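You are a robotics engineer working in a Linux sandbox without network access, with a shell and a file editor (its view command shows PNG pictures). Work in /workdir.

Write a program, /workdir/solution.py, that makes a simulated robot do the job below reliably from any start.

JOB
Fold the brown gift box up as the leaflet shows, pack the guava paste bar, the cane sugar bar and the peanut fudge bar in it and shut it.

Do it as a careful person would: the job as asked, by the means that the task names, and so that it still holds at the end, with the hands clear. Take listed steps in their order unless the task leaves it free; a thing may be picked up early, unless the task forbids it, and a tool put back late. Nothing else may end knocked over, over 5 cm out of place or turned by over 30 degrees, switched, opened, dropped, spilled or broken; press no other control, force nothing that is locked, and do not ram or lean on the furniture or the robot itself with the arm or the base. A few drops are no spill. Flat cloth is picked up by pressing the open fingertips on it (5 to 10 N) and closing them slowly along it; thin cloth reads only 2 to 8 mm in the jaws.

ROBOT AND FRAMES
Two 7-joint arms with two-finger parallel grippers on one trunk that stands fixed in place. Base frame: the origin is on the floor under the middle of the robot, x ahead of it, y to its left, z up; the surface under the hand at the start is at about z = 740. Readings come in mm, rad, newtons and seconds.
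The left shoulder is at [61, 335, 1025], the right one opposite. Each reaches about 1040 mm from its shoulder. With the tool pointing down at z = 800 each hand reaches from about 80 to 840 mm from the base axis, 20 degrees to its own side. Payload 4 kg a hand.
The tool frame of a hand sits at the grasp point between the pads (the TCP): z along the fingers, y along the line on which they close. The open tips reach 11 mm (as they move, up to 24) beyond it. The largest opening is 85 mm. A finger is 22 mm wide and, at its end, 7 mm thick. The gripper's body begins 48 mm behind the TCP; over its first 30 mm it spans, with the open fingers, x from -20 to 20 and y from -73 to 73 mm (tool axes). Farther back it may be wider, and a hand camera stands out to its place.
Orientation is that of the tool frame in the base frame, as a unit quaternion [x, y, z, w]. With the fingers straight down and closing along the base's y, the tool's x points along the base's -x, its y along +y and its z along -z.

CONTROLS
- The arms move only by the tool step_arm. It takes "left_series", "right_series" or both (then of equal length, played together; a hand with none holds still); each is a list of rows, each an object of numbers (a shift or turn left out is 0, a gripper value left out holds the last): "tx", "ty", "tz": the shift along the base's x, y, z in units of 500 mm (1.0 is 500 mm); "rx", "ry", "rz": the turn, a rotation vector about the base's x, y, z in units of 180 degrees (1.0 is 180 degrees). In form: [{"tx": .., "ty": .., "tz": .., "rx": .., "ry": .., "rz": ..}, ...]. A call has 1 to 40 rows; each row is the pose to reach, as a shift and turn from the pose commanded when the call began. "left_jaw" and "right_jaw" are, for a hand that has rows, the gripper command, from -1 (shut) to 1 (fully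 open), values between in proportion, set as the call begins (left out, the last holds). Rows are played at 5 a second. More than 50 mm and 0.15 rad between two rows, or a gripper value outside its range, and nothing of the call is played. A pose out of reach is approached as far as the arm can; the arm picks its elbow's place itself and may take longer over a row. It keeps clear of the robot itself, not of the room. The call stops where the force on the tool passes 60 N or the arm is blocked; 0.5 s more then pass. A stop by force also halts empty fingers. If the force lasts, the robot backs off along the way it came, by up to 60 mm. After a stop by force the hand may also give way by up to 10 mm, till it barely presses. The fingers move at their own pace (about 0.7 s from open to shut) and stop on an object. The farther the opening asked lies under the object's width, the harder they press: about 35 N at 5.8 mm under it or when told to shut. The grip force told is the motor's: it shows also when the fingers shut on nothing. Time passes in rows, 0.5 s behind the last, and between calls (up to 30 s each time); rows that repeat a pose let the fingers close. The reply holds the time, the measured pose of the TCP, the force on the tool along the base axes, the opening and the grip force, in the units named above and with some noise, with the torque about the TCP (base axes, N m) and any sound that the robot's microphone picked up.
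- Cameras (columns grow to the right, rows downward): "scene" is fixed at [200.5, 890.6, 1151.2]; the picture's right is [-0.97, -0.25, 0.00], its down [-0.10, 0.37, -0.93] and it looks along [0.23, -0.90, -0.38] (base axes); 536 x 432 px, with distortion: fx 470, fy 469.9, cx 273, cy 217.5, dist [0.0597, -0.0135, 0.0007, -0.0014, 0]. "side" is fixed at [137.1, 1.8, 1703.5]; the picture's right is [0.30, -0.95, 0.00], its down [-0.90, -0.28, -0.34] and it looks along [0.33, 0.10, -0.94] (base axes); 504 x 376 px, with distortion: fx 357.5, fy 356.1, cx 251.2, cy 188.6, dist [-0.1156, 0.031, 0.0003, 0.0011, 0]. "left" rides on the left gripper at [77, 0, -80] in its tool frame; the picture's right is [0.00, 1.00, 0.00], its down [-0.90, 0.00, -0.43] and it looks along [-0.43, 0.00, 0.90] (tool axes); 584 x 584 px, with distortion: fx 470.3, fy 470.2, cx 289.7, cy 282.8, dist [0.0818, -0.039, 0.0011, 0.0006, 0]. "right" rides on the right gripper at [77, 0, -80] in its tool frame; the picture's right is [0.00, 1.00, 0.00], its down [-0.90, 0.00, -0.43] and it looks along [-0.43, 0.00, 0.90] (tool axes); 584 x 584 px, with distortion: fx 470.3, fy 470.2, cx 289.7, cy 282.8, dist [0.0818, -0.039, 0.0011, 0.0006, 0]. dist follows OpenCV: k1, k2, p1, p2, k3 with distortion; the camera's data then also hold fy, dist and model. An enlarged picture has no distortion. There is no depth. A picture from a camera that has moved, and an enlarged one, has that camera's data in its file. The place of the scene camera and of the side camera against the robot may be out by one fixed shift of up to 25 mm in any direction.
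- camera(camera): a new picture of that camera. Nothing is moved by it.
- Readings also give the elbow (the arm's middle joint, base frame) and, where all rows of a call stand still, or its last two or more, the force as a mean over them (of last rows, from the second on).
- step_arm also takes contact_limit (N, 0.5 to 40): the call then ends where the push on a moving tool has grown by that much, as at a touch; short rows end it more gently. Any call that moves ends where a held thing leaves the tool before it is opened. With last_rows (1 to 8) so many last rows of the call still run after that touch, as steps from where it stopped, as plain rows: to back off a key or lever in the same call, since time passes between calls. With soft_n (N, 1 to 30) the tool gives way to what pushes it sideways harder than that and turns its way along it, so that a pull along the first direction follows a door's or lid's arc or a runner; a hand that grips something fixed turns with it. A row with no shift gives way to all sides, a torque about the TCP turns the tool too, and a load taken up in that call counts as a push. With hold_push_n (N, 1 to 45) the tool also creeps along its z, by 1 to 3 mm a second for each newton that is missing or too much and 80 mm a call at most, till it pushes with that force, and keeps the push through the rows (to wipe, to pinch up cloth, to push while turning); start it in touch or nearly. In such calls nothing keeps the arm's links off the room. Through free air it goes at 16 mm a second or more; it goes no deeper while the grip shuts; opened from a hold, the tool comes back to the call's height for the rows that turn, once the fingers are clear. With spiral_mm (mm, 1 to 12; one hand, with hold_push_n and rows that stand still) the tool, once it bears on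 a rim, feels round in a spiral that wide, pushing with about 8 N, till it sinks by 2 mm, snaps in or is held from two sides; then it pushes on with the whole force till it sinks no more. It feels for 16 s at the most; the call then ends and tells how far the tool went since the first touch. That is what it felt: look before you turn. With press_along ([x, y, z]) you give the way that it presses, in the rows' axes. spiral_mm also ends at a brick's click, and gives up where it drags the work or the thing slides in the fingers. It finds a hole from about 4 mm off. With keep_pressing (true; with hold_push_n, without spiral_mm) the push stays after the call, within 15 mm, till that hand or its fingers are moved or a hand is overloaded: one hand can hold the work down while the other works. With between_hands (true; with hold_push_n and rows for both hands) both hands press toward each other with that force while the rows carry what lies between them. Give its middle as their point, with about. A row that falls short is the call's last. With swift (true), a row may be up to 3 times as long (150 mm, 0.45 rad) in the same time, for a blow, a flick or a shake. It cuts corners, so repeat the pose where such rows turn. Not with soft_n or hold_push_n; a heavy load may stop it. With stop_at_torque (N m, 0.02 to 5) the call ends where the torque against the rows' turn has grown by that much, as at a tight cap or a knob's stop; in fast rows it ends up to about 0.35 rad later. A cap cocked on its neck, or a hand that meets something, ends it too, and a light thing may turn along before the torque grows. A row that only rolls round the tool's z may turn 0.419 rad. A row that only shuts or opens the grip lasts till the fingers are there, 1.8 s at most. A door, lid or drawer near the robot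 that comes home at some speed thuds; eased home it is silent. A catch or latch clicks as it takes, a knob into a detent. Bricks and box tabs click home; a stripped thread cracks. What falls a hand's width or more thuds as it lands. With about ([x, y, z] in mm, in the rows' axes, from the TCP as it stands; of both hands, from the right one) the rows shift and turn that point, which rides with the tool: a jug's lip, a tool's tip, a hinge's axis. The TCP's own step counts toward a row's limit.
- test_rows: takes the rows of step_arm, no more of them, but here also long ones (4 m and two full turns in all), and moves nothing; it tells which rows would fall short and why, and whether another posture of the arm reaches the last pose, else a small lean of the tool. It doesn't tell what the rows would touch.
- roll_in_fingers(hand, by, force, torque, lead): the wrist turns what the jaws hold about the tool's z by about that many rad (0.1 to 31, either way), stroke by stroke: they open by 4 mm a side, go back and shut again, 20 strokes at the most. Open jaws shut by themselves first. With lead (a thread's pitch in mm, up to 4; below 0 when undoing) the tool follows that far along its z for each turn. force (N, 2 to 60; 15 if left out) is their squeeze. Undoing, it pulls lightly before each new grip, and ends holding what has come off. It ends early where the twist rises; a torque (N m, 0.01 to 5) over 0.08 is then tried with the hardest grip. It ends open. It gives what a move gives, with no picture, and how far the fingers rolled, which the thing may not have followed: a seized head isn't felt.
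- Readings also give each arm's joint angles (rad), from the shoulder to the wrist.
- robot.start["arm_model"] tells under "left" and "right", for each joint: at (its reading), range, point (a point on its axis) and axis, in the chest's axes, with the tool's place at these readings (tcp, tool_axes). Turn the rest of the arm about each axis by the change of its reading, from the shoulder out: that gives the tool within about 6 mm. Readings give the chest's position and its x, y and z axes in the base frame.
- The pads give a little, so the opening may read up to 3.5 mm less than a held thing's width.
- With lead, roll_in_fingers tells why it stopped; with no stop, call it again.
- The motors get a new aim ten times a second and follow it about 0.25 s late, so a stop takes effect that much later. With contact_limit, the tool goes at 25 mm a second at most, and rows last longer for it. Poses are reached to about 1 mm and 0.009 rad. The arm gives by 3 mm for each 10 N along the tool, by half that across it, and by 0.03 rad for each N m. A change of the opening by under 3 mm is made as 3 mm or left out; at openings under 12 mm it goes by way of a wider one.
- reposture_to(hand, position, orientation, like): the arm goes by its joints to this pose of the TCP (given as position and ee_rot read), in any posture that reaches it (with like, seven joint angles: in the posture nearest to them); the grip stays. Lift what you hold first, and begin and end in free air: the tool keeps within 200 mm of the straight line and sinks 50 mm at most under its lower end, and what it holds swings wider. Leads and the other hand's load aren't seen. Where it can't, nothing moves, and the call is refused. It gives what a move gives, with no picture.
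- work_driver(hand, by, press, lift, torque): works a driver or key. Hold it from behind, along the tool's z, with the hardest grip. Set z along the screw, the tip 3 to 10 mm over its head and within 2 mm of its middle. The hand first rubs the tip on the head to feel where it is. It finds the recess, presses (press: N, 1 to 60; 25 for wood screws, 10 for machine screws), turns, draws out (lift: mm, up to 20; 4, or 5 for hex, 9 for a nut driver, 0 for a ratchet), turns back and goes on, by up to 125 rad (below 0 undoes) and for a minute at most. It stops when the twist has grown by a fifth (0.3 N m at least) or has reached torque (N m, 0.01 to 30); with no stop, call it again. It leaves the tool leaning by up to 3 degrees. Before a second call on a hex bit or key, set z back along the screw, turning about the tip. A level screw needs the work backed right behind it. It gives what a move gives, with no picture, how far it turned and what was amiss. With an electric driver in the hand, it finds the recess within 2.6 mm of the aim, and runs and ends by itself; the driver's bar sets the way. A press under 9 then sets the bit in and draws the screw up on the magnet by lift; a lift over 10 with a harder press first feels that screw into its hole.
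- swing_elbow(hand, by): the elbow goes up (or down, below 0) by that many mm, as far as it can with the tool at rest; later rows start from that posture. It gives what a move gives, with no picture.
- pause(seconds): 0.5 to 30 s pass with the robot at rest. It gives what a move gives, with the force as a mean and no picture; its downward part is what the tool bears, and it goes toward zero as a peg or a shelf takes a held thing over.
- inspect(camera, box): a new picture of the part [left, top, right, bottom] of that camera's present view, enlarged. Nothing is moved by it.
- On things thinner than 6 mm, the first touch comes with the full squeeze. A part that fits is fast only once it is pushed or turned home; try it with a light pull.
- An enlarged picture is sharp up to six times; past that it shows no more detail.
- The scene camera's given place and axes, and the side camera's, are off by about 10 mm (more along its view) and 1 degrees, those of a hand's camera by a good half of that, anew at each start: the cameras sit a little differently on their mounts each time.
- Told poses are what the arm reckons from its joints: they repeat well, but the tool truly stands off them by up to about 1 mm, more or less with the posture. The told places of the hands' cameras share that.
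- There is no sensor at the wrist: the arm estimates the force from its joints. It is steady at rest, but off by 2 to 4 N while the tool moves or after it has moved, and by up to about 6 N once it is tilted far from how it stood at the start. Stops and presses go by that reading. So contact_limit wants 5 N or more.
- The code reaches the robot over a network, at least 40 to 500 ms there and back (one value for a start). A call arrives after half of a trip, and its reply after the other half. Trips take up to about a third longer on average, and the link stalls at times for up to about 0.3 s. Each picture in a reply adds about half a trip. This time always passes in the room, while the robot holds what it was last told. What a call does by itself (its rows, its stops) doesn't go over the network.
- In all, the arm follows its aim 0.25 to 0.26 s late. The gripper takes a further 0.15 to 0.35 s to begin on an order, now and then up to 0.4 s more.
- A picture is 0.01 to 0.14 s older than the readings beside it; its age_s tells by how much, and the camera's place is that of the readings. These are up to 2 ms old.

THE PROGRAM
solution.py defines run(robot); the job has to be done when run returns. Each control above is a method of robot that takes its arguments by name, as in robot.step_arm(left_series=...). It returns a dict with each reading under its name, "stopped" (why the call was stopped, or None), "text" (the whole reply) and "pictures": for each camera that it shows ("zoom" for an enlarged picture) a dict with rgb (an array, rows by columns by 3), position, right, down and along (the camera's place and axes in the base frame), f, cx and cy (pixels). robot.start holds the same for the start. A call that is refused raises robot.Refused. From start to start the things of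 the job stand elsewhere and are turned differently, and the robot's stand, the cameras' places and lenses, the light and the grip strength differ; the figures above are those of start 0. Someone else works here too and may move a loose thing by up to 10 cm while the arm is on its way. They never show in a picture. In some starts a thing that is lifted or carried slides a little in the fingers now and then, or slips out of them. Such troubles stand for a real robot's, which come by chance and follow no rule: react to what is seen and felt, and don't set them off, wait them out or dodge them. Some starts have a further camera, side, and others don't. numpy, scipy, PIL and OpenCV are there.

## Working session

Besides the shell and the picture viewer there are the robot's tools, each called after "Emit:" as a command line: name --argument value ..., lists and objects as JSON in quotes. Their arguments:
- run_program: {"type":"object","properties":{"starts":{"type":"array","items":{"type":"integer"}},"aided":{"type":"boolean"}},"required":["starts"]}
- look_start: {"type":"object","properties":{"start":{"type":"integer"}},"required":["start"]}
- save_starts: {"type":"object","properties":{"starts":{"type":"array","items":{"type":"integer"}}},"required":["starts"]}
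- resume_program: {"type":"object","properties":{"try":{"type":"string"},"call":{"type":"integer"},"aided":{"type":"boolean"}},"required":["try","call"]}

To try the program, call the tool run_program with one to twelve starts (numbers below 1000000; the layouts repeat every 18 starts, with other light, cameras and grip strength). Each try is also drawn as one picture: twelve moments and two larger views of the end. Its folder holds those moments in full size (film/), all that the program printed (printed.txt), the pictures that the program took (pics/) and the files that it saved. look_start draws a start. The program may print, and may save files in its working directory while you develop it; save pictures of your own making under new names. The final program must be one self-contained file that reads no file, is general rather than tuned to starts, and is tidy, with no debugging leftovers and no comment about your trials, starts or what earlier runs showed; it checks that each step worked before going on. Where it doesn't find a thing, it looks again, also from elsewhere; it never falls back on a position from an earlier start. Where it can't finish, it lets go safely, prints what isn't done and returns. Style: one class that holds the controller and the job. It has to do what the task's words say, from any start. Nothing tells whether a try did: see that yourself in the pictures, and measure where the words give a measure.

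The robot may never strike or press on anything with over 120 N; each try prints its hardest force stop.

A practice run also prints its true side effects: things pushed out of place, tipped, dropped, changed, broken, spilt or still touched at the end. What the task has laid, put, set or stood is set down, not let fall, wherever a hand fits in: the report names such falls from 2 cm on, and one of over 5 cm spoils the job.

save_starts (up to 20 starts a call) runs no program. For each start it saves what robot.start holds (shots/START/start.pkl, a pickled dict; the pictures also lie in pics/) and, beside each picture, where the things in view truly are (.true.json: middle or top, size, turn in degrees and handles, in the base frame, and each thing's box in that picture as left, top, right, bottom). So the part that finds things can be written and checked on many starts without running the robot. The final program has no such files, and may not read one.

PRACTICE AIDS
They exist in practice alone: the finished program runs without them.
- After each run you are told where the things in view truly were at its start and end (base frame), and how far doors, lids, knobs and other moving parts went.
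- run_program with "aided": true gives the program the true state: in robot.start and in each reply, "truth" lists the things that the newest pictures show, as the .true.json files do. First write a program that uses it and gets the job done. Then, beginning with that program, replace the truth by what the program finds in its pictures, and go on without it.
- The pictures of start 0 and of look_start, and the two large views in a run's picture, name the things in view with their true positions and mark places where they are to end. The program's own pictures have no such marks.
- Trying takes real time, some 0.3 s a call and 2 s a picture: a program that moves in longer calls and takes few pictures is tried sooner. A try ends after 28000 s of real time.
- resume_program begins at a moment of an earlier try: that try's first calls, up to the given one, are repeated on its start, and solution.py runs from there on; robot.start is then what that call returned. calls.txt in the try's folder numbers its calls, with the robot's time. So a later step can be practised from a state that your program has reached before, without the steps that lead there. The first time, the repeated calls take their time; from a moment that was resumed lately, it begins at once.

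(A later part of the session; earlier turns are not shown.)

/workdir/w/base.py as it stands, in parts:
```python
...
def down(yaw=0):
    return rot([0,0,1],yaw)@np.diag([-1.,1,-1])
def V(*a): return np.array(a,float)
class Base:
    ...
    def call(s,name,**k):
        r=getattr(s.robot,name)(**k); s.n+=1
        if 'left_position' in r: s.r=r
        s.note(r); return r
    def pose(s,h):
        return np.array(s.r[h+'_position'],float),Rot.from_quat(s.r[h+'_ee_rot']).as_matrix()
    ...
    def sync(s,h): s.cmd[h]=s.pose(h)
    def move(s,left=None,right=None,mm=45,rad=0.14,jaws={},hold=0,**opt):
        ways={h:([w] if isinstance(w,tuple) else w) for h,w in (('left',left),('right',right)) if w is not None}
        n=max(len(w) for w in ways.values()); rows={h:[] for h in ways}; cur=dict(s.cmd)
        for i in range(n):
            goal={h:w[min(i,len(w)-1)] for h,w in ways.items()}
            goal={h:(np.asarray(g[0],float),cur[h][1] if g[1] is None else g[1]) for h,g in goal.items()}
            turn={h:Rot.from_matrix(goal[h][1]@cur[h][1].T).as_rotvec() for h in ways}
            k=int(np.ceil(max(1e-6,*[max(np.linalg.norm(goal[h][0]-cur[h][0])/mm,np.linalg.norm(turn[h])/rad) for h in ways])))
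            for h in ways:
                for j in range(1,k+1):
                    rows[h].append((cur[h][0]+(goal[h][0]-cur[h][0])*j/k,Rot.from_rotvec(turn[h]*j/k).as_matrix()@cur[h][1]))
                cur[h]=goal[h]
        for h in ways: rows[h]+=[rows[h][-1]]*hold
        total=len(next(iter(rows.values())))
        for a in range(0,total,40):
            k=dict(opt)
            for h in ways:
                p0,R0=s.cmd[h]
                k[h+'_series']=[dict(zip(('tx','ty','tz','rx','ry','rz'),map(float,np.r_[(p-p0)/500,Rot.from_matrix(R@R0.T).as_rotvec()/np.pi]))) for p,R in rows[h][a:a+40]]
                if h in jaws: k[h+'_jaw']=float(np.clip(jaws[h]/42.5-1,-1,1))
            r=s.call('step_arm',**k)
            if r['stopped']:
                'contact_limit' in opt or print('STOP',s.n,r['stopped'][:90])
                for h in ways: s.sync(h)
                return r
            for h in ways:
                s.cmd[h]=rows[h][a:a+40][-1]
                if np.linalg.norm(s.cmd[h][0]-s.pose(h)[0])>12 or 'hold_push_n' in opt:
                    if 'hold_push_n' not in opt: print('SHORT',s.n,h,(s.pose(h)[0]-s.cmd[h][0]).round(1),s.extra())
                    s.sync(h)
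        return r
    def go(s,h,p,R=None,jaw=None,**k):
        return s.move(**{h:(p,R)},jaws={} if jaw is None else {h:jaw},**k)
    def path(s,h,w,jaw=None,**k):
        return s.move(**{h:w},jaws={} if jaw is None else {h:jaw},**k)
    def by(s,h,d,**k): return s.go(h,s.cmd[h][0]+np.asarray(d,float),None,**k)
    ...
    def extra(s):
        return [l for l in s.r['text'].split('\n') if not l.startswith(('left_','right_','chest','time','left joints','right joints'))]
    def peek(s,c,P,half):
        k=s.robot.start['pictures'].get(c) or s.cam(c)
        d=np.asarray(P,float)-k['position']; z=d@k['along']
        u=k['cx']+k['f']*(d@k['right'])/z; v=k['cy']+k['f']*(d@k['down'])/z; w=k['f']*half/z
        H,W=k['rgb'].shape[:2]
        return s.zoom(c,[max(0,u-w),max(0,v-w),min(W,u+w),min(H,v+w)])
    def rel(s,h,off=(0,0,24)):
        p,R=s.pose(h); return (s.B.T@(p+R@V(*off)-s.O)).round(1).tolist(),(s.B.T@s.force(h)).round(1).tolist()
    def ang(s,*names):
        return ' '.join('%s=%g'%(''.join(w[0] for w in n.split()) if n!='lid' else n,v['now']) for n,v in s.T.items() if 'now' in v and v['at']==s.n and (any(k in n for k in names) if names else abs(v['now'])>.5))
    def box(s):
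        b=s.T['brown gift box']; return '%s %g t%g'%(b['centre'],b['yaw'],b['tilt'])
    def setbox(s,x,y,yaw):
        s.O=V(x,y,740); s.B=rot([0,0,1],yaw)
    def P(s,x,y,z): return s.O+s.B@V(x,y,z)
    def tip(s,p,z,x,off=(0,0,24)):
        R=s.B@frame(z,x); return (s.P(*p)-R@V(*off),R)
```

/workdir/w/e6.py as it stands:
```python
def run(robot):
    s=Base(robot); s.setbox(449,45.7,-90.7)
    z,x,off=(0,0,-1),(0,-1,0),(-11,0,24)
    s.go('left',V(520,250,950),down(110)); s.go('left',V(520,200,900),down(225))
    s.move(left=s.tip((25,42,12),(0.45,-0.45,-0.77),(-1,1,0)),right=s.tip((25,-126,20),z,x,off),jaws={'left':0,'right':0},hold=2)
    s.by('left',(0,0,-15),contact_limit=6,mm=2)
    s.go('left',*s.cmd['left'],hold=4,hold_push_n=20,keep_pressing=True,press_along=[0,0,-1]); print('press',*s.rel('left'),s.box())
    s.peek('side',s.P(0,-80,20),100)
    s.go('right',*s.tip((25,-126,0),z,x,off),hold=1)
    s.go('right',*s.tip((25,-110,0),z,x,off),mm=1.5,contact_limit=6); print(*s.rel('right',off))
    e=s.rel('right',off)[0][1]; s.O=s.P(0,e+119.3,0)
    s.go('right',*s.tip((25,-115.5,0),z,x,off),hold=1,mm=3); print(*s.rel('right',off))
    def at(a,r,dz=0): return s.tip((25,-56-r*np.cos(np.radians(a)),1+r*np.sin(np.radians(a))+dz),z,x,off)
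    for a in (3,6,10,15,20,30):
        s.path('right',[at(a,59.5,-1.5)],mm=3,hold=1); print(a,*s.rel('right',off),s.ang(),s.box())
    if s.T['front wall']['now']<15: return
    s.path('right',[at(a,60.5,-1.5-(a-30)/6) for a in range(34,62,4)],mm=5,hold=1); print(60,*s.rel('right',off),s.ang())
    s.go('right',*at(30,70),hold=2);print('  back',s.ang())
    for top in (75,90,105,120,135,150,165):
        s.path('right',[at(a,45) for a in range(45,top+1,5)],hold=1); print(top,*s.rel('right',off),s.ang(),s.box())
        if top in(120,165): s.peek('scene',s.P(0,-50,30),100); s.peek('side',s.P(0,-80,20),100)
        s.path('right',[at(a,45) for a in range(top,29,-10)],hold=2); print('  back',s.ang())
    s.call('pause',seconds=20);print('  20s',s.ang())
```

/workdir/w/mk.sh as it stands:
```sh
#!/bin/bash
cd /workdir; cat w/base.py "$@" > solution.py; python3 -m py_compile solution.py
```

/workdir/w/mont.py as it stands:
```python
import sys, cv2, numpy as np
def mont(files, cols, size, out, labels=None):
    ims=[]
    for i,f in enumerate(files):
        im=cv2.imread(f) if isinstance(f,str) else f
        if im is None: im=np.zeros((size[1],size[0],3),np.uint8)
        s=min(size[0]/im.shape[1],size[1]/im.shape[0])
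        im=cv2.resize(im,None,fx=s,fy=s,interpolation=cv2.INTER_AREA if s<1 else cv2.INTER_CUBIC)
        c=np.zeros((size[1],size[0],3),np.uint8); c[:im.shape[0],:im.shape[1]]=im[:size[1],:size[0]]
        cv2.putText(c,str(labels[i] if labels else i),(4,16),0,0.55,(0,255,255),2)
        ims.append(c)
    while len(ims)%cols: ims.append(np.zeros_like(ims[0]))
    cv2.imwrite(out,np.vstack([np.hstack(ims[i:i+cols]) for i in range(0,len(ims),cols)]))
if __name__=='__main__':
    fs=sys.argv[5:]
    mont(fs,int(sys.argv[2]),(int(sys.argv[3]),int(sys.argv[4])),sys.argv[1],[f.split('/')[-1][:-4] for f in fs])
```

Emit:
run_program --starts '[8]' --aided true

```text
start 8: the program crashed; ended at 13 s after 9 calls; force stops 0; side effects: none; picture: runs/010_start8/film.png
truly, at the start (base frame, mm): brown gift box middle [449.0, 46.0, 741.0], turned -91.0 degrees; guava paste bar middle [551.0, 311.0, 748.0], turned -66.0 degrees; brown gift box inside top [453.0, 46.0, 742.0], turned -91.0 degrees; cane sugar bar middle [671.0, 189.0, 750.0], turned 176.0 degrees; peanut fudge bar middle [488.0, -398.0, 748.0], turned 123.0 degrees; brown gift box right inner wall middle [447.0, -146.0, 741.0], turned to -0.0 degrees (shut 90.0, open 0.0); brown gift box right wall top middle [447.0, -112.0, 741.0], turned to -0.0 degrees (shut 90.0, open 0.0); brown gift box right outer wall middle [447.0, -77.0, 741.0], turned to -0.0 degrees (shut 90.0, open 0.0); brown gift box right back ear middle [534.0, -69.0, 741.0], turned to 0.0 degrees (shut 90.0, open 0.0); brown gift box left inner wall middle [451.0, 237.0, 741.0], turned to 0.0 degrees (shut 90.0, open 0.0); brown gift box right lid wing middle [624.0, -63.0, 741.0], turned to 0.0 degrees (shut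 90.0, open 0.0); brown gift box left wall top middle [451.0, 203.0, 741.0], turned to 0.0 degrees (shut 90.0, open 0.0); brown gift box right front ear middle [361.0, -67.0, 741.0], turned to -0.0 degrees (shut 90.0, open 0.0); brown gift box left back ear middle [537.0, 158.0, 741.0], turned to 0.0 degrees (shut 90.0, open 0.0); brown gift box left outer wall middle [451.0, 169.0, 741.0], turned to 0.0 degrees (shut 90.0, open 0.0); brown gift box left lid wing middle [626.0, 150.0, 741.0], turned to -0.0 degrees (shut 90.0, open 0.0)
truly, at the end (base frame, mm): brown gift box middle [449.0, 46.0, 741.0], turned -91.0 degrees; guava paste bar middle [551.0, 311.0, 748.0], turned -66.0 degrees; brown gift box inside top [453.0, 46.0, 742.0], turned -91.0 degrees; cane sugar bar middle [671.0, 189.0, 750.0], turned 176.0 degrees; peanut fudge bar middle [488.0, -398.0, 748.0], turned 123.0 degrees; brown gift box right front ear middle [361.0, -67.0, 741.0], turned to -0.0 degrees (shut 90.0, open 0.0); brown gift box front wall middle [361.0, 47.0, 741.0], turned to 0.0 degrees (shut 90.0, open 0.0); brown gift box right outer wall middle [447.0, -77.0, 741.0], turned to -0.0 degrees (shut 90.0, open 0.0); brown gift box right wall top middle [447.0, -112.0, 741.0], turned to -0.0 degrees (shut 90.0, open 0.0); brown gift box right inner wall middle [447.0, -146.0, 741.0], turned to -0.0 degrees (shut 90.0, open 0.0); brown gift box right back ear middle [534.0, -69.0, 741.0], turned to 0.0 degrees (shut 90.0, open 0.0); brown gift box left inner wall middle [451.0, 237.0, 741.0], turned to 0.0 degrees (shut 90.0, open 0.0); brown gift box back wall middle [537.0, 44.0, 741.0], turned to -0.0 degrees (shut 90.0, open 0.0); brown gift box left wall top middle [451.0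, 203.0, 741.0], turned to 0.0 degrees (shut 90.0, open 0.0); brown gift box left front ear middle [364.0, 160.0, 741.0], turned to -0.0 degrees (shut 90.0, open 0.0); brown gift box left back ear middle [537.0, 158.0, 741.0], turned to 0.0 degrees (shut 90.0, open 0.0)
truly, parts that move: brown gift box right inner wall turns from 90 (shut) to 0 (open) degrees: -0 at the start, -0 to -0 on the way, -0 at the end; brown gift box right wall top turns from 90 (shut) to 0 (open) degrees: -0 at the start, -0 to -0 on the way, -0 at the end; brown gift box right outer wall turns from 90 (shut) to 0 (open) degrees: -0 at the start, -0 to -0 on the way, -0 at the end; brown gift box right back ear turns from 90 (shut) to 0 (open) degrees: 0 at the start, 0 to 0 on the way, 0 at the end; brown gift box left inner wall turns from 90 (shut) to 0 (open) degrees: 0 at the start, 0 to 0 on the way, 0 at the end; brown gift box right lid wing turns from 90 (shut) to 0 (open) degrees: 0 at the start, 0 to 0 on the way, 0 at the end; brown gift box left wall top turns from 90 (shut) to 0 (open) degrees: 0 at the start, 0 to 0 on the way, 0 at the end; brown gift box right front ear turns from 90 (shut) to 0 (open) degrees: -0 at the start, -0 to -0 on the way, -0 at the end
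SHORT 1 left [ 4.9 45.6 30.7] ['left hand out of reach, approached as far as the arm can: row 7 (row 7: joint 6, 7 at its end (1 is at the shoulder); short by 4.0 mm and 0.07 rad)']
SHORT 2 left [ 3.7 96.5 80.6] ['left hand out of reach, approached as far as the arm can: row 1 (row 1: joint 6, 7 at its end (1 is at the shoulder); short by 6.0 mm and 0.14 rad)']
SHORT 3 left [ 21.2 265.8 209.2] ['left hand out of reach, approached as far as the arm can: row 1 (row 1: joint 6, 7 at its end (1 is at the shoulder); short by 15.0 mm and 0.14 rad)']
SHORT 3 right [ 176.3 -231.8  181.1] ['left hand out of reach, approached as far as the arm can: row 1 (row 1: joint 6, 7 at its end (1 is at the shoulder); short by 15.0 mm and 0.14 rad)']
press [-252.1, 70.9, 170.5] [0.9, 0.6, 0.1] [449.0, 46.0, 741.0] -91 t0
SHORT 7 right [ 53.3 -69.7  60.5] ['right hand out of reach, approached as far as the arm can: row 6 (row 6: the arm would meet the other arm; short by 18.0 mm and 0.0 rad)']
SHORT 8 right [ 19.7 -37.8  32.3] ['right hand out of reach, approached as far as the arm can: row 7 (row 7: the arm would meet the other arm; short by 4.0 mm and 0.0 rad)']
Traceback (most recent call last):
  File "solution.py", line 104, in run
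    s.go('right',*s.tip((25,-110,0),z,x,off),mm=1.5,contact_limit=6); print(*s.rel('right',off))
    ~~~~^^^^^^^^^^^^^^^^^^^^^^^^^^^^^^^^^^^^^^^^^^^^^^^^^^^^^^^^^^^^
  File "solution.py", line 61, in go
    return s.move(**{h:(p,R)},jaws={} if jaw is None else {h:jaw},**k)
           ~~~~~~^^^^^^^^^^^^^^^^^^^^^^^^^^^^^^^^^^^^^^^^^^^^^^^^^^^^^
  File "solution.py", line 49, in move
    r=s.call('step_arm',**k)
  File "solution.py", line 22, in call
    r=getattr(s.robot,name)(**k); s.n+=1
Refused: row 1 steps farther than a row can; nothing moved
```

```bash
cd /workdir
python3 - <<'E'
s=open('/workdir/w/base.py').read()
s=s.replace("""def V(*a)""","""def split(R):
    a=np.cross([0,0,-1],R[:,2]); n=np.linalg.norm(a)
    lean=a/n*np.arctan2(n,-R[2,2]) if n>1e-9 else np.zeros(3)
    F=Rot.from_rotvec(-lean).as_matrix()@R
    yaw=np.degrees(np.arctan2(F[1,0],F[0,0]))+180
    return np.r_[lean,np.radians((yaw+320)%360-320)]
def join(o):
    return Rot.from_rotvec(o[:3]).as_matrix()@down(np.degrees(o[3]))
def V(*a)""")
s=s.replace("turn={h:Rot.from_matrix(goal[h][1]@cur[h][1].T).as_rotvec() for h in ways}","turn={h:split(goal[h][1])-split(cur[h][1]) for h in ways}")
s=s.replace("np.linalg.norm(turn[h])/rad","(np.linalg.norm(turn[h][:3])+abs(turn[h][3]))/rad")
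s=s.replace("Rot.from_rotvec(turn[h]*j/k).as_matrix()@cur[h][1]))","join(split(cur[h][1])+turn[h]*j/k)))")
s=s.replace("""                    if 'hold_push_n' not in opt: print('SHORT',s.n,h,(s.pose(h)[0]-s.cmd[h][0]).round(1),s.extra())
""","""                    if 'hold_push_n' not in opt: raise RuntimeError(('SHORT',s.n,h,(s.pose(h)[0]-s.cmd[h][0]).round(1),s.extra()))
""")
s=s.replace("""            if r['stopped']:""","""            if 'out of reach' in r['text']: raise RuntimeError(('REACH',s.n,s.extra(),[s.r[h+'_joint angles'] for h in ways]))
            if r['stopped']:""")
open('/workdir/w/base.py','w').write(s)
s=open('/workdir/w/e6.py').read()
s=s.replace("s.go('left',V(520,250,950),down(110)); s.go('left',V(520,200,900),down(225))","s.go('left',V(520,200,900),down(-135))")
open('/workdir/w/e6.py','w').write(s)
E
w/mk.sh w/e6.py
```

```text
(no output)
```

Emit:
run_program --starts '[8]' --aided true

```text
start 8: the program ran to its end; ended at 22 s after 14 calls; force stops 0; side effects: sweets box is still touched; picture: runs/011_start8/film.png
truly, at the start (base frame, mm): brown gift box middle [449.0, 46.0, 741.0], turned -91.0 degrees; guava paste bar middle [551.0, 311.0, 748.0], turned -66.0 degrees; brown gift box inside top [453.0, 46.0, 742.0], turned -91.0 degrees; cane sugar bar middle [671.0, 189.0, 750.0], turned 176.0 degrees; peanut fudge bar middle [488.0, -398.0, 748.0], turned 123.0 degrees; brown gift box right inner wall middle [447.0, -146.0, 741.0], turned to -0.0 degrees (shut 90.0, open 0.0); brown gift box right wall top middle [447.0, -112.0, 741.0], turned to -0.0 degrees (shut 90.0, open 0.0); brown gift box right outer wall middle [447.0, -77.0, 741.0], turned to -0.0 degrees (shut 90.0, open 0.0);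 brown gift box right back ear middle [534.0, -69.0, 741.0], turned to 0.0 degrees (shut 90.0, open 0.0); brown gift box left inner wall middle [451.0, 237.0, 741.0], turned to 0.0 degrees (shut 90.0, open 0.0); brown gift box right lid wing middle [624.0, -63.0, 741.0], turned to 0.0 degrees (shut 90.0, open 0.0); brown gift box left wall top middle [451.0, 203.0, 741.0], turned to 0.0 degrees (shut 90.0, open 0.0); brown gift box right front ear middle [361.0, -67.0, 741.0], turned to -0.0 degrees (shut 90.0, open 0.0); brown gift box left back ear middle [537.0, 158.0, 741.0], turned to 0.0 degrees (shut 90.0, open 0.0); brown gift box left outer wall middle [451.0, 169.0, 741.0], turned to 0.0 degrees (shut 90.0, open 0.0); brown gift box left lid wing middle [626.0, 150.0, 741.0], turned to -0.0 degrees (shut 90.0, open 0.0)
truly, at the end (base frame, mm): brown gift box middle [451.0, 45.0, 741.0], turned -91.0 degrees; guava paste bar middle [551.0, 311.0, 748.0], turned -66.0 degrees; brown gift box inside top [455.0, 45.0, 742.0], turned -91.0 degrees; cane sugar bar middle [673.0, 189.0, 750.0], turned 177.0 degrees; peanut fudge bar middle [488.0, -398.0, 748.0], turned 123.0 degrees; brown gift box back wall middle [539.0, 44.0, 741.0], turned to 0.0 degrees (shut 90.0, open 0.0); brown gift box front wall middle [363.0, 46.0, 742.0], turned to 0.9 degrees (shut 90.0, open 0.0); brown gift box right back ear middle [536.0, -69.0, 741.0], turned to 0.0 degrees (shut 90.0, open 0.0); brown gift box right front ear middle [363.0, -68.0, 742.0], turned to 0.0 degrees (shut 90.0, open 0.0); brown gift box right outer wall middle [450.0, -78.0, 741.0], turned to 0.0 degrees (shut 90.0, open 0.0); brown gift box lid middle [626.0, 43.0, 741.0], turned to -0.0 degrees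 (shut 90.0, open 0.0); brown gift box left back ear middle [539.0, 157.0, 741.0], turned to 0.0 degrees (shut 90.0, open 0.0); brown gift box left outer wall middle [452.0, 168.0, 741.0], turned to 0.0 degrees (shut 90.0, open 0.0); brown gift box left front ear middle [366.0, 159.0, 742.0], turned to 0.0 degrees (shut 90.0, open 0.0); brown gift box right wall top middle [449.0, -112.0, 741.0], turned to 0.0 degrees (shut 90.0, open 0.0); brown gift box right lid wing middle [626.0, -64.0, 741.0], turned to 0.0 degrees (shut 90.0, open 0.0)
truly, parts that move: brown gift box right inner wall turns from 90 (shut) to 0 (open) degrees: -0 at the start, -0 to -0 on the way, -0 at the end; brown gift box right wall top turns from 90 (shut) to 0 (open) degrees: -0 at the start, -0 to -0 on the way, 0 at the end; brown gift box right outer wall turns from 90 (shut) to 0 (open) degrees: -0 at the start, -0 to -0 on the way, 0 at the end; brown gift box right back ear turns from 90 (shut) to 0 (open) degrees: 0 at the start, 0 to 0 on the way, 0 at the end; brown gift box left inner wall turns from 90 (shut) to 0 (open) degrees: 0 at the start, 0 to 0 on the way, 0 at the end; brown gift box right lid wing turns from 90 (shut) to 0 (open) degrees: 0 at the start, 0 to 0 on the way, 0 at the end; brown gift box left wall top turns from 90 (shut) to 0 (open) degrees: 0 at the start, 0 to 0 on the way, 0 at the end; brown gift box right front ear turns from 90 (shut) to 0 (open) degrees: -0 at the start, -0 to -0 on the way, 0 at the end
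press [25.1, 42.2, 8.3] [-4.6, -5.2, 20.8] [449.0, 45.0, 741.0] -91 t0
[25.2, -118.5, 0.1] [-0.2, -0.3, 1.6]
[24.0, -119.0, 0.1] [0.9, -3.4, 2.5]
3 [24.0, -118.8, 1.8] [1.5, -3.2, 0.9] fw=1.2 [451.0, 45.0, 741.0] -91 t0
6 [24.3, -118.4, 4.7] [2.3, -3.7, -0.2] fw=3.9 [451.0, 45.0, 741.0] -91 t0
10 [24.4, -114.8, 10.3] [0.6, 1.8, 0.3] fw=0.9 [451.0, 45.0, 741.0] -91 t0
15 [24.7, -113.6, 15.2] [0.8, 0.6, 0.8] fw=0.9 [451.0, 45.0, 741.0] -91 t0
20 [24.4, -112.1, 20.6] [1.4, -0.3, 0.1] fw=0.9 [451.0, 45.0, 741.0] -91 t0
30 [24.2, -107.9, 29.9] [2.3, 1.2, 1.1] fw=0.9 [451.0, 45.0, 741.0] -91 t0
```

```bash
cd /workdir; cat > w/e7.py <<'E'
def run(robot):
    s=Base(robot); s.setbox(449,45.7,-90.7)
    x,off=(0,-1,0),(-11,0,24)
    def Z(l): return (0,np.sin(np.radians(l)),-np.cos(np.radians(l)))
    s.move(left=s.tip((25,42,20),(0.45,-0.45,-0.77),(-1,1,0)),right=s.tip((25,-126,20),Z(0),x,off),jaws={'left':0,'right':0},hold=2)
    s.by('left',(0,0,-20),contact_limit=6,mm=2)
    s.go('left',*s.cmd['left'],hold=4,hold_push_n=25,keep_pressing=True,press_along=[0,0,-1]); print('press',*s.rel('left'),s.box())
    s.peek('side',s.P(0,-80,20),100)
    for l0,pre,scoop,dz in ((-3,4,0,0),(-3,8,0,0),(-3,4,1,0),(-3,8,1,0),(0,6,1,-1),(-8,6,1,0),(-3,2.5,1,0)):
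        s.path('right',[s.tip((25,-110,10),Z(0),x,off),s.tip((25,-110,1),Z(0),x,off),s.tip((25,-110,10),Z(0),x,off),s.tip((25,-125,10),Z(l0),x,off),s.tip((25,-125,dz),Z(l0),x,off)],mm=8,hold=1)
        s.go('right',*s.tip((25,-110,dz),Z(l0),x,off),mm=1.5,contact_limit=6); e=s.rel('right',off)[0][1]
        print('trial',l0,pre,scoop,dz,'edge',e,s.ang())
        def at(h): 
            l=l0+scoop*min(40,np.degrees(np.arcsin(min(1,h/22))))
            return s.tip((25,e+pre+63-np.sqrt(63**2-h*h),h+(dz if h<1 else 0)),Z(l),x,off)
        s.go('right',*at(0),mm=3,hold=1); print('   0',*s.rel('right',off))
        for hs in ((2,4),(6,8,10),(13,16,19)):
            s.path('right',[at(h) for h in hs],mm=3,hold=1); print('  ',hs[-1],*s.rel('right',off),s.ang(),s.box())
        s.path('right',[s.tip((25,-135,19),Z(0),x,off)],mm=8)
E
w/mk.sh w/e7.py
```

```text
(no output)
```

Emit:
run_program --starts '[8]' --aided true

```text
start 8: the program ran to its end; ended at 103 s after 53 calls; force stops 0; side effects: sweets box is still touched; picture: runs/012_start8/film.png
truly, at the start (base frame, mm): brown gift box middle [449.0, 46.0, 741.0], turned -91.0 degrees; guava paste bar middle [551.0, 311.0, 748.0], turned -66.0 degrees; brown gift box inside top [453.0, 46.0, 742.0], turned -91.0 degrees; cane sugar bar middle [671.0, 189.0, 750.0], turned 176.0 degrees; peanut fudge bar middle [488.0, -398.0, 748.0], turned 123.0 degrees; brown gift box right inner wall middle [447.0, -146.0, 741.0], turned to -0.0 degrees (shut 90.0, open 0.0); brown gift box right wall top middle [447.0, -112.0, 741.0], turned to -0.0 degrees (shut 90.0, open 0.0); brown gift box right outer wall middle [447.0, -77.0, 741.0], turned to -0.0 degrees (shut 90.0, open 0.0); brown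 gift box right back ear middle [534.0, -69.0, 741.0], turned to 0.0 degrees (shut 90.0, open 0.0); brown gift box left inner wall middle [451.0, 237.0, 741.0], turned to 0.0 degrees (shut 90.0, open 0.0); brown gift box right lid wing middle [624.0, -63.0, 741.0], turned to 0.0 degrees (shut 90.0, open 0.0); brown gift box left wall top middle [451.0, 203.0, 741.0], turned to 0.0 degrees (shut 90.0, open 0.0); brown gift box right front ear middle [361.0, -67.0, 741.0], turned to -0.0 degrees (shut 90.0, open 0.0); brown gift box left back ear middle [537.0, 158.0, 741.0], turned to 0.0 degrees (shut 90.0, open 0.0); brown gift box left outer wall middle [451.0, 169.0, 741.0], turned to 0.0 degrees (shut 90.0, open 0.0); brown gift box left lid wing middle [626.0, 150.0, 741.0], turned to -0.0 degrees (shut 90.0, open 0.0)
truly, at the end (base frame, mm): brown gift box middle [457.0, 44.0, 741.0], turned -91.0 degrees; guava paste bar middle [551.0, 311.0, 748.0], turned -66.0 degrees; brown gift box inside top [461.0, 44.0, 742.0], turned -91.0 degrees; cane sugar bar middle [678.0, 189.0, 750.0], turned 179.0 degrees; peanut fudge bar middle [488.0, -398.0, 748.0], turned 123.0 degrees; brown gift box back wall middle [545.0, 43.0, 741.0], turned to 0.0 degrees (shut 90.0, open 0.0); brown gift box front wall middle [370.0, 45.0, 744.0], turned to 5.4 degrees (shut 90.0, open 0.0); brown gift box right back ear middle [543.0, -70.0, 741.0], turned to 0.0 degrees (shut 90.0, open 0.0); brown gift box right front ear middle [370.0, -68.0, 744.0], turned to 0.0 degrees (shut 90.0, open 0.0); brown gift box right outer wall middle [456.0, -79.0, 741.0], turned to 0.0 degrees (shut 90.0, open 0.0); brown gift box lid middle [632.0, 42.0, 741.0], turned to -0.0 degrees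 (shut 90.0, open 0.0); brown gift box left back ear middle [545.0, 156.0, 741.0], turned to 0.0 degrees (shut 90.0, open 0.0); brown gift box left outer wall middle [458.0, 167.0, 741.0], turned to 0.0 degrees (shut 90.0, open 0.0); brown gift box right wall top middle [456.0, -113.0, 741.0], turned to -0.0 degrees (shut 90.0, open 0.0); brown gift box right lid wing middle [632.0, -64.0, 741.0], turned to 0.0 degrees (shut 90.0, open 0.0); brown gift box left front ear middle [372.0, 158.0, 744.0], turned to 0.0 degrees (shut 90.0, open 0.0)
truly, parts that move: brown gift box right inner wall turns from 90 (shut) to 0 (open) degrees: -0 at the start, -0 to -0 on the way, -0 at the end; brown gift box right wall top turns from 90 (shut) to 0 (open) degrees: -0 at the start, -0 to -0 on the way, -0 at the end; brown gift box right outer wall turns from 90 (shut) to 0 (open) degrees: -0 at the start, -0 to -0 on the way, 0 at the end; brown gift box right back ear turns from 90 (shut) to 0 (open) degrees: 0 at the start, 0 to 0 on the way, 0 at the end; brown gift box left inner wall turns from 90 (shut) to 0 (open) degrees: 0 at the start, 0 to 0 on the way, 0 at the end; brown gift box right lid wing turns from 90 (shut) to 0 (open) degrees: 0 at the start, 0 to 0 on the way, 0 at the end; brown gift box left wall top turns from 90 (shut) to 0 (open) degrees: 0 at the start, 0 to 0 on the way, 0 at the end; brown gift box right front ear turns from 90 (shut) to 0 (open) degrees: -0 at the start, -0 to -0 on the way, 0 at the end
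press [25.1, 42.7, 8.5] [-5.7, -6.4, 26.3] [449.0, 46.0, 741.0] -91 t0
trial -3 4 0 0 edge -118.5 
   0 [24.0, -117.1, 0.4] [0.7, -2.9, -2.2]
   4 [24.2, -116.9, 4.4] [1.1, -4.2, -3.1] fw=3.5 [452.0, 45.0, 741.0] -90 t0
   10 [24.5, -113.6, 10.5] [1.4, 0.8, -1.7]  [452.0, 45.0, 741.0] -90 t0
   19 [24.1, -111.3, 19.1] [1.4, 0.2, -0.5]  [452.0, 45.0, 741.0] -90 t0
trial -3 8 0 0 edge -117.3 
   0 [24.5, -115.6, -0.1] [1.0, -8.1, 2.3]
   4 [24.3, -115.2, 3.3] [0.9, -8.4, 1.4] fw=2.9 [453.0, 44.0, 741.0] -90 t0
   10 [24.4, -114.6, 8.6] [-0.2, -9.1, 0.9] fw=7.9 [453.0, 44.0, 741.0] -90 t0
   19 [24.4, -112.4, 18.1] [1.6, -9.6, -1.2] fw=16.7 [454.0, 44.0, 741.0] -90 t0
trial -3 4 1 0 edge -115.6 fw=0.6
   0 [24.6, -115.3, -0.2] [2.6, -6.3, 1.1]
   4 [25.1, -114.8, 2.6] [2.4, -6.6, -1.8] fw=2.5 [454.0, 44.0, 741.0] -90 t0
   10 [24.3, -113.5, 10.1] [1.0, -3.5, 0.1] fw=8.6 [454.0, 44.0, 741.0] -90 t0
   19 [24.2, -111.2, 18.8] [-0.4, -5.6, -0.6] fw=16.5 [454.0, 44.0, 741.0] -90 t0
trial -3 8 1 0 edge -114.6 fw=1.3
   0 [24.9, -114.5, -0.3] [2.1, -10.7, 2.9]
   4 [24.7, -112.8, 3.3] [1.4, -8.0, 0.5] fw=4.2 [456.0, 44.0, 741.0] -90 t0
   10 [24.5, -110.1, 9.2] [0.5, -6.9, -0.2] fw=9.4 [457.0, 44.0, 741.0] -90 t0
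   19 [24.2, -107.4, 18.4] [-1.2, -6.4, -0.2] fw=18.4 [457.0, 44.0, 741.0] -90 t0
trial 0 6 1 -1 edge -111.8 fw=2.4
   0 [25.5, -111.8, -0.4] [1.4, -9.5, 5.7]
   4 [25.4, -110.9, 3.2] [1.4, -9.1, 0.1] fw=5 [457.0, 44.0, 741.0] -90 t0
   10 [24.8, -109.5, 9.5] [-0.3, -7.1, 2.0] fw=10.7 [457.0, 44.0, 741.0] -90 t0
   19 [25.3, -103.4, 18.9] [0.4, -3.5, -2.3] bw=0.7 fw=20.1 [457.0, 44.0, 742.0] -90 t1
trial -8 6 1 0 edge -112.3 fw=3.4
   0 [25.2, -112.2, -0.1] [1.8, -8.9, 2.7]
   4 [25.2, -111.3, 3.0] [0.5, -6.7, 1.1] fw=6 [457.0, 44.0, 741.0] -90 t0
   10 [24.9, -109.0, 9.6] [1.8, -7.8, -1.3] fw=11.7 [457.0, 44.0, 741.0] -91 t0
   19 [25.1, -104.9, 18.2] [0.9, -2.8, -1.5] fw=20.2 [457.0, 44.0, 741.0] -91 t0
trial -3 2.5 1 0 edge -111.7 fw=4.4
   0 [24.9, -111.6, 0.1] [2.3, -4.2, 0.4]
   4 [25.1, -110.4, 4.6] [0.9, -4.2, 0.9] fw=8.2 [457.0, 44.0, 741.0] -91 t0
   10 [24.9, -107.9, 10.5] [0.2, -1.1, -0.3] fw=13.5 [457.0, 44.0, 741.0] -91 t0
   19 [24.9, -106.0, 18.8] [-0.4, -0.9, -1.1] fw=18.6 [457.0, 44.0, 741.0] -91 t0
```

```bash
cd /workdir
cat > w/e8.py <<'E'
def run(robot):
    s=Base(robot); s.setbox(449,45.7,-90.7)
    x,off=(0,-1,0),(-11,0,24)
    def Z(l): return (0,np.sin(np.radians(l)),-np.cos(np.radians(l)))
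    s.move(left=s.tip((25,42,20),(0.45,-0.45,-0.77),(-1,1,0)),right=s.tip((25,-126,20),Z(0),x,off),jaws={'left':0,'right':0},hold=2)
    s.by('left',(0,0,-20),contact_limit=6,mm=2)
    s.go('left',*s.cmd['left'],hold=4,hold_push_n=25,keep_pressing=True,press_along=[0,0,-1])
    s.peek('side',s.P(0,-80,20),100)
    s.go('right',*s.tip((25,-125,0),Z(-3),x,off),hold=1)
    s.go('right',*s.tip((25,-110,0),Z(-3),x,off),mm=1.5,contact_limit=6); e=s.rel('right',off)[0][1]
    s.O=s.P(0,e+119.3,0)
    def at(a,r,l): return s.tip((25,-56-r*np.cos(np.radians(a)),r*np.sin(np.radians(a))),Z(l),x,off)
    s.go('right',*at(0,57,-3),mm=3,hold=1)
    s.path('right',[at(a,57,min(35,2.8*a-3)) for a in (2,4,6,8,10,14,18,22,26,30,35,40,45)],mm=5,hold=1); print(45,*s.rel('right',off),s.ang(),s.box())
    s.go('right',*at(20,85,35),hold=2);print('  back',s.ang())
    s.path('right',[at(8,80,35),at(5,55,35)],hold=1);print('  under',s.ang())
    def l(a): return min(35,95-a) if a<125 else -30
    for top,wait in ((60,0),(75,0),(90,0),(90,5),(90,20),(105,0),(120,0),(120,5),(135,0),(150,0)):
        s.path('right',[at(a,52,l(a)) for a in range(30,top+1,5)],hold=1); a1=s.ang(); f=s.rel('right',off)
        if wait: s.call('pause',seconds=wait)
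        if top in(150,): s.peek('scene',s.P(0,-50,30),100); s.peek('side',s.P(0,-80,20),100)
        s.path('right',[at(a,52,l(a)) for a in range(top,14,-15)],hold=2); print(top,wait,*f,a1,'-> ',s.ang(),s.box())
    s.call('pause',seconds=20);print('  20s',s.ang())
    s.call('pause',seconds=30);print('  50s',s.ang())
E
w/mk.sh w/e8.py
```

```text
(no output)
```

Emit:
run_program --starts '[8]' --aided true

```text
start 8: the program ran to its end; ended at 175 s after 37 calls; force stops 0; side effects: sweets box is still touched; picture: runs/013_start8/film.png
truly, at the start (base frame, mm): brown gift box middle [449.0, 46.0, 741.0], turned -91.0 degrees; guava paste bar middle [551.0, 311.0, 748.0], turned -66.0 degrees; brown gift box inside top [453.0, 46.0, 742.0], turned -91.0 degrees; cane sugar bar middle [671.0, 189.0, 750.0], turned 176.0 degrees; peanut fudge bar middle [488.0, -398.0, 748.0], turned 123.0 degrees; brown gift box right inner wall middle [447.0, -146.0, 741.0], turned to -0.0 degrees (shut 90.0, open 0.0); brown gift box right wall top middle [447.0, -112.0, 741.0], turned to -0.0 degrees (shut 90.0, open 0.0); brown gift box right outer wall middle [447.0, -77.0, 741.0], turned to -0.0 degrees (shut 90.0, open 0.0); brown gift box right back ear middle [534.0, -69.0, 741.0], turned to 0.0 degrees (shut 90.0, open 0.0); brown gift box left inner wall middle [451.0, 237.0, 741.0], turned to 0.0 degrees (shut 90.0, open 0.0); brown gift box right lid wing middle [624.0, -63.0, 741.0], turned to 0.0 degrees (shut 90.0, open 0.0); brown gift box left wall top middle [451.0, 203.0, 741.0], turned to 0.0 degrees (shut 90.0, open 0.0); brown gift box right front ear middle [361.0, -67.0, 741.0], turned to -0.0 degrees (shut 90.0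, open 0.0); brown gift box left back ear middle [537.0, 158.0, 741.0], turned to 0.0 degrees (shut 90.0, open 0.0); brown gift box left outer wall middle [451.0, 169.0, 741.0], turned to 0.0 degrees (shut 90.0, open 0.0); brown gift box left lid wing middle [626.0, 150.0, 741.0], turned to -0.0 degrees (shut 90.0, open 0.0)
truly, at the end (base frame, mm): brown gift box middle [454.0, 44.0, 741.0], turned -91.0 degrees; guava paste bar middle [551.0, 311.0, 748.0], turned -66.0 degrees; brown gift box inside top [458.0, 44.0, 742.0], turned -91.0 degrees; cane sugar bar middle [675.0, 189.0, 750.0], turned 178.0 degrees; peanut fudge bar middle [488.0, -398.0, 748.0], turned 123.0 degrees; brown gift box back wall middle [542.0, 43.0, 741.0], turned to 0.0 degrees (shut 90.0, open 0.0); brown gift box front wall middle [391.0, 45.0, 772.0], turned to 76.9 degrees (shut 90.0, open 0.0); brown gift box right back ear middle [539.0, -70.0, 741.0], turned to 0.0 degrees (shut 90.0, open 0.0); brown gift box right front ear middle [389.0, -69.0, 770.0], turned to -1.1 degrees (shut 90.0, open 0.0); brown gift box right outer wall middle [453.0, -79.0, 741.0], turned to 0.0 degrees (shut 90.0, open 0.0); brown gift box lid middle [629.0, 42.0, 741.0], turned to -0.0 degrees (shut 90.0, open 0.0); brown gift box left back ear middle [542.0, 156.0, 741.0], turned to 0.0 degrees (shut 90.0, open 0.0); brown gift box left outer wall middle [455.0, 167.0, 741.0], turned to 0.0 degrees (shut 90.0, open 0.0); brown gift box left front ear middle [392.0, 158.0, 770.0], turned to -1.1 degrees (shut 90.0, open 0.0); brown gift box right wall top middle [452.0, -113.0, 741.0], turned to -0.0 degrees (shut 90.0, open 0.0); brown gift box right lid wing middle [629.0, -65.0, 741.0], turned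 to -0.0 degrees (shut 90.0, open 0.0)
truly, parts that move: brown gift box right inner wall turns from 90 (shut) to 0 (open) degrees: -0 at the start, -0 to -0 on the way, -0 at the end; brown gift box right wall top turns from 90 (shut) to 0 (open) degrees: -0 at the start, -0 to -0 on the way, -0 at the end; brown gift box right outer wall turns from 90 (shut) to 0 (open) degrees: -0 at the start, -0 to -0 on the way, 0 at the end; brown gift box right back ear turns from 90 (shut) to 0 (open) degrees: 0 at the start, 0 to 0 on the way, 0 at the end; brown gift box left inner wall turns from 90 (shut) to 0 (open) degrees: 0 at the start, 0 to 0 on the way, 0 at the end; brown gift box right lid wing turns from 90 (shut) to 0 (open) degrees: 0 at the start, 0 to 0 on the way, -0 at the end; brown gift box left wall top turns from 90 (shut) to 0 (open) degrees: 0 at the start, 0 to 0 on the way, 0 at the end; brown gift box right front ear turns from 90 (shut) to 0 (open) degrees: -0 at the start, -3.2 to -0 on the way, -1.1 at the end
45 [24.3, -98.6, 42.6] [-0.3, -6.3, 1.8] fw=40.7 [454.0, 45.0, 741.0] -91 t0
  back fw=15.3
  under fw=15.3
60 0 [24.8, -82.3, 45.1] [0.4, -2.8, 0.0] fw=55.5 ->  fw=25.4 [454.0, 45.0, 741.0] -91 t0
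75 0 [25.3, -69.5, 50.1] [0.9, -1.3, 1.1] fw=70.4 ->  fw=33.8 [454.0, 45.0, 741.0] -91 t0
90 0 [25.0, -56.5, 51.7] [1.8, -0.4, -0.9] fw=84.9 ->  fw=42.1 [454.0, 45.0, 741.0] -91 t0
90 5 [24.7, -55.9, 52.7] [4.1, -0.9, 0.2] fw=85.7 ->  fw=48 [454.0, 45.0, 741.0] -91 t0
90 20 [24.8, -56.3, 52.4] [0.8, -1.6, 1.6] fw=85.2 ->  fw=48.5 [454.0, 45.0, 741.0] -91 t0
105 0 [24.7, -42.8, 50.9] [-0.1, -1.4, 1.8] fw=100.8 ->  fw=52.6 [454.0, 44.0, 741.0] -91 t0
120 0 [24.7, -30.6, 45.7] [2.3, -1.5, -0.6] fw=115.9 ->  fw=59.4 [454.0, 44.0, 741.0] -91 t0
120 5 [24.9, -30.1, 45.5] [2.1, -0.3, 0.6] fw=116.5 ->  fw=67.5 [454.0, 44.0, 741.0] -91 t0
135 0 [24.1, -20.3, 40.3] [5.9, -6.8, 8.9] fw=128.9 ->  fw=71.3 [454.0, 44.0, 741.0] -91 t0
150 0 [22.7, -13.9, 34.4] [9.9, -14.1, 15.2] rfe=-2.5 fw=139.1 lfe=-2.5 ->  rfe=-1.1 fw=76.9 lfe=-1.1 [454.0, 44.0, 741.0] -91 t0
  20s rfe=-1.1 fw=76.9 lfe=-1.1
  50s rfe=-1.1 fw=76.9 lfe=-1.1
```

```bash
cd /workdir
cd runs/013_start8/pics; python3 ../../../w/mont.py ../../../w/a.png 2 600 500 $(ls *.png | grep -v ^000 | tail -2)
```

```text
(no output)
```

View /workdir/w/a.png

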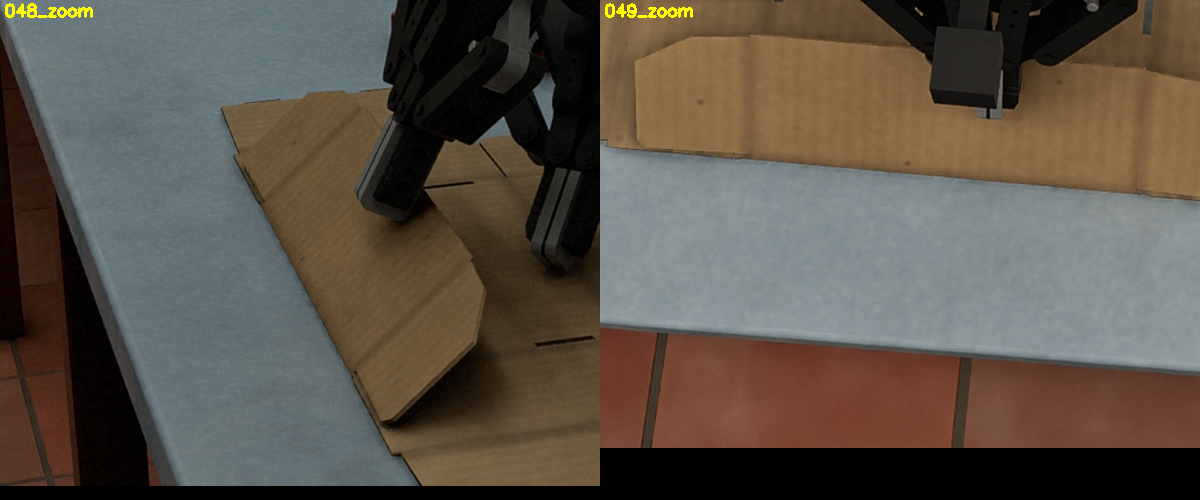

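```bash
cd /workdir
cat > w/e9.py <<'E'
def run(robot):
    s=Base(robot); s.setbox(449,45.7,-90.7)
    x,off=(0,-1,0),(-11,0,24)
    def Z(l): return (0,np.sin(np.radians(l)),-np.cos(np.radians(l)))
    s.move(left=s.tip((25,42,20),(0.45,-0.45,-0.77),(-1,1,0)),right=s.tip((25,-126,20),Z(0),x,off),jaws={'left':0,'right':0},hold=2)
    s.by('left',(0,0,-20),contact_limit=6,mm=2)
    s.go('left',*s.cmd['left'],hold=4,hold_push_n=25,keep_pressing=True,press_along=[0,0,-1])
    s.peek('side',s.P(0,-80,20),100)
    s.go('right',*s.tip((25,-125,0),Z(-3),x,off),hold=1)
    s.go('right',*s.tip((25,-110,0),Z(-3),x,off),mm=1.5,contact_limit=6); e=s.rel('right',off)[0][1]
    s.O=s.P(0,e+119.3,0)
    def at(a,r,l): return s.tip((25,-56-r*np.cos(np.radians(a)),r*np.sin(np.radians(a))),Z(l),x,off)
    s.go('right',*at(0,57,-3),mm=3,hold=1)
    s.path('right',[at(a,57,min(35,2.8*a-3)) for a in (2,4,6,8,10,14,18,22,26,30,35,40,45)],mm=5,hold=1); print(45,*s.rel('right',off),s.ang(),s.box())
    s.path('right',[at(a,57-(a-45)/3,35) for a in (50,55,60,65,70)],mm=5,hold=1); print(70,*s.rel('right',off),s.ang(),s.box())
    s.go('right',*at(25,55,35))
    s.sync('left'); s.by('left',(0,0,60))
    s.go('left',*s.tip((-180,0,50),(0.2,0,-1),(-1,0,0),(0,0,11)),jaw=85)
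    s.by('left',(0,0,-38)); s.by('left',(0,0,-20),contact_limit=6,mm=2)
    s.go('left',*s.cmd['left'],hold=4,hold_push_n=15,keep_pressing=True,press_along=[0,0,-1]); print(s.box())
    def l(a): return min(35,95-a) if a<105 else max(-10,-10+(a-105)/4)
    def at(a,r,l): 
        o=(-11,0,24) if a<100 else (-11,0,24)
        return s.tip((25,-56-r*np.cos(np.radians(a))-1*np.sin(np.radians(a)),1+r*np.sin(np.radians(a))-np.cos(np.radians(a))),Z(l),x,o)
    for top,wait in ((120,6),(135,6),(145,6),(155,6),(165,6),(172,6)):
        s.path('right',[at(a,50,l(a)) for a in list(range(30,top,5))+[top]],hold=1); a1=s.ang(); f=s.rel('right',off)
        if wait: s.call('pause',seconds=wait)
        s.path('right',[at(a,50,l(a)) for a in range(top,29,-15)],hold=2); print(top,wait,*f,a1,'-> ',s.ang(),s.box())
    s.peek('scene',s.P(0,-50,30),130)
E
w/mk.sh w/e9.py
```

```text
(no output)
```

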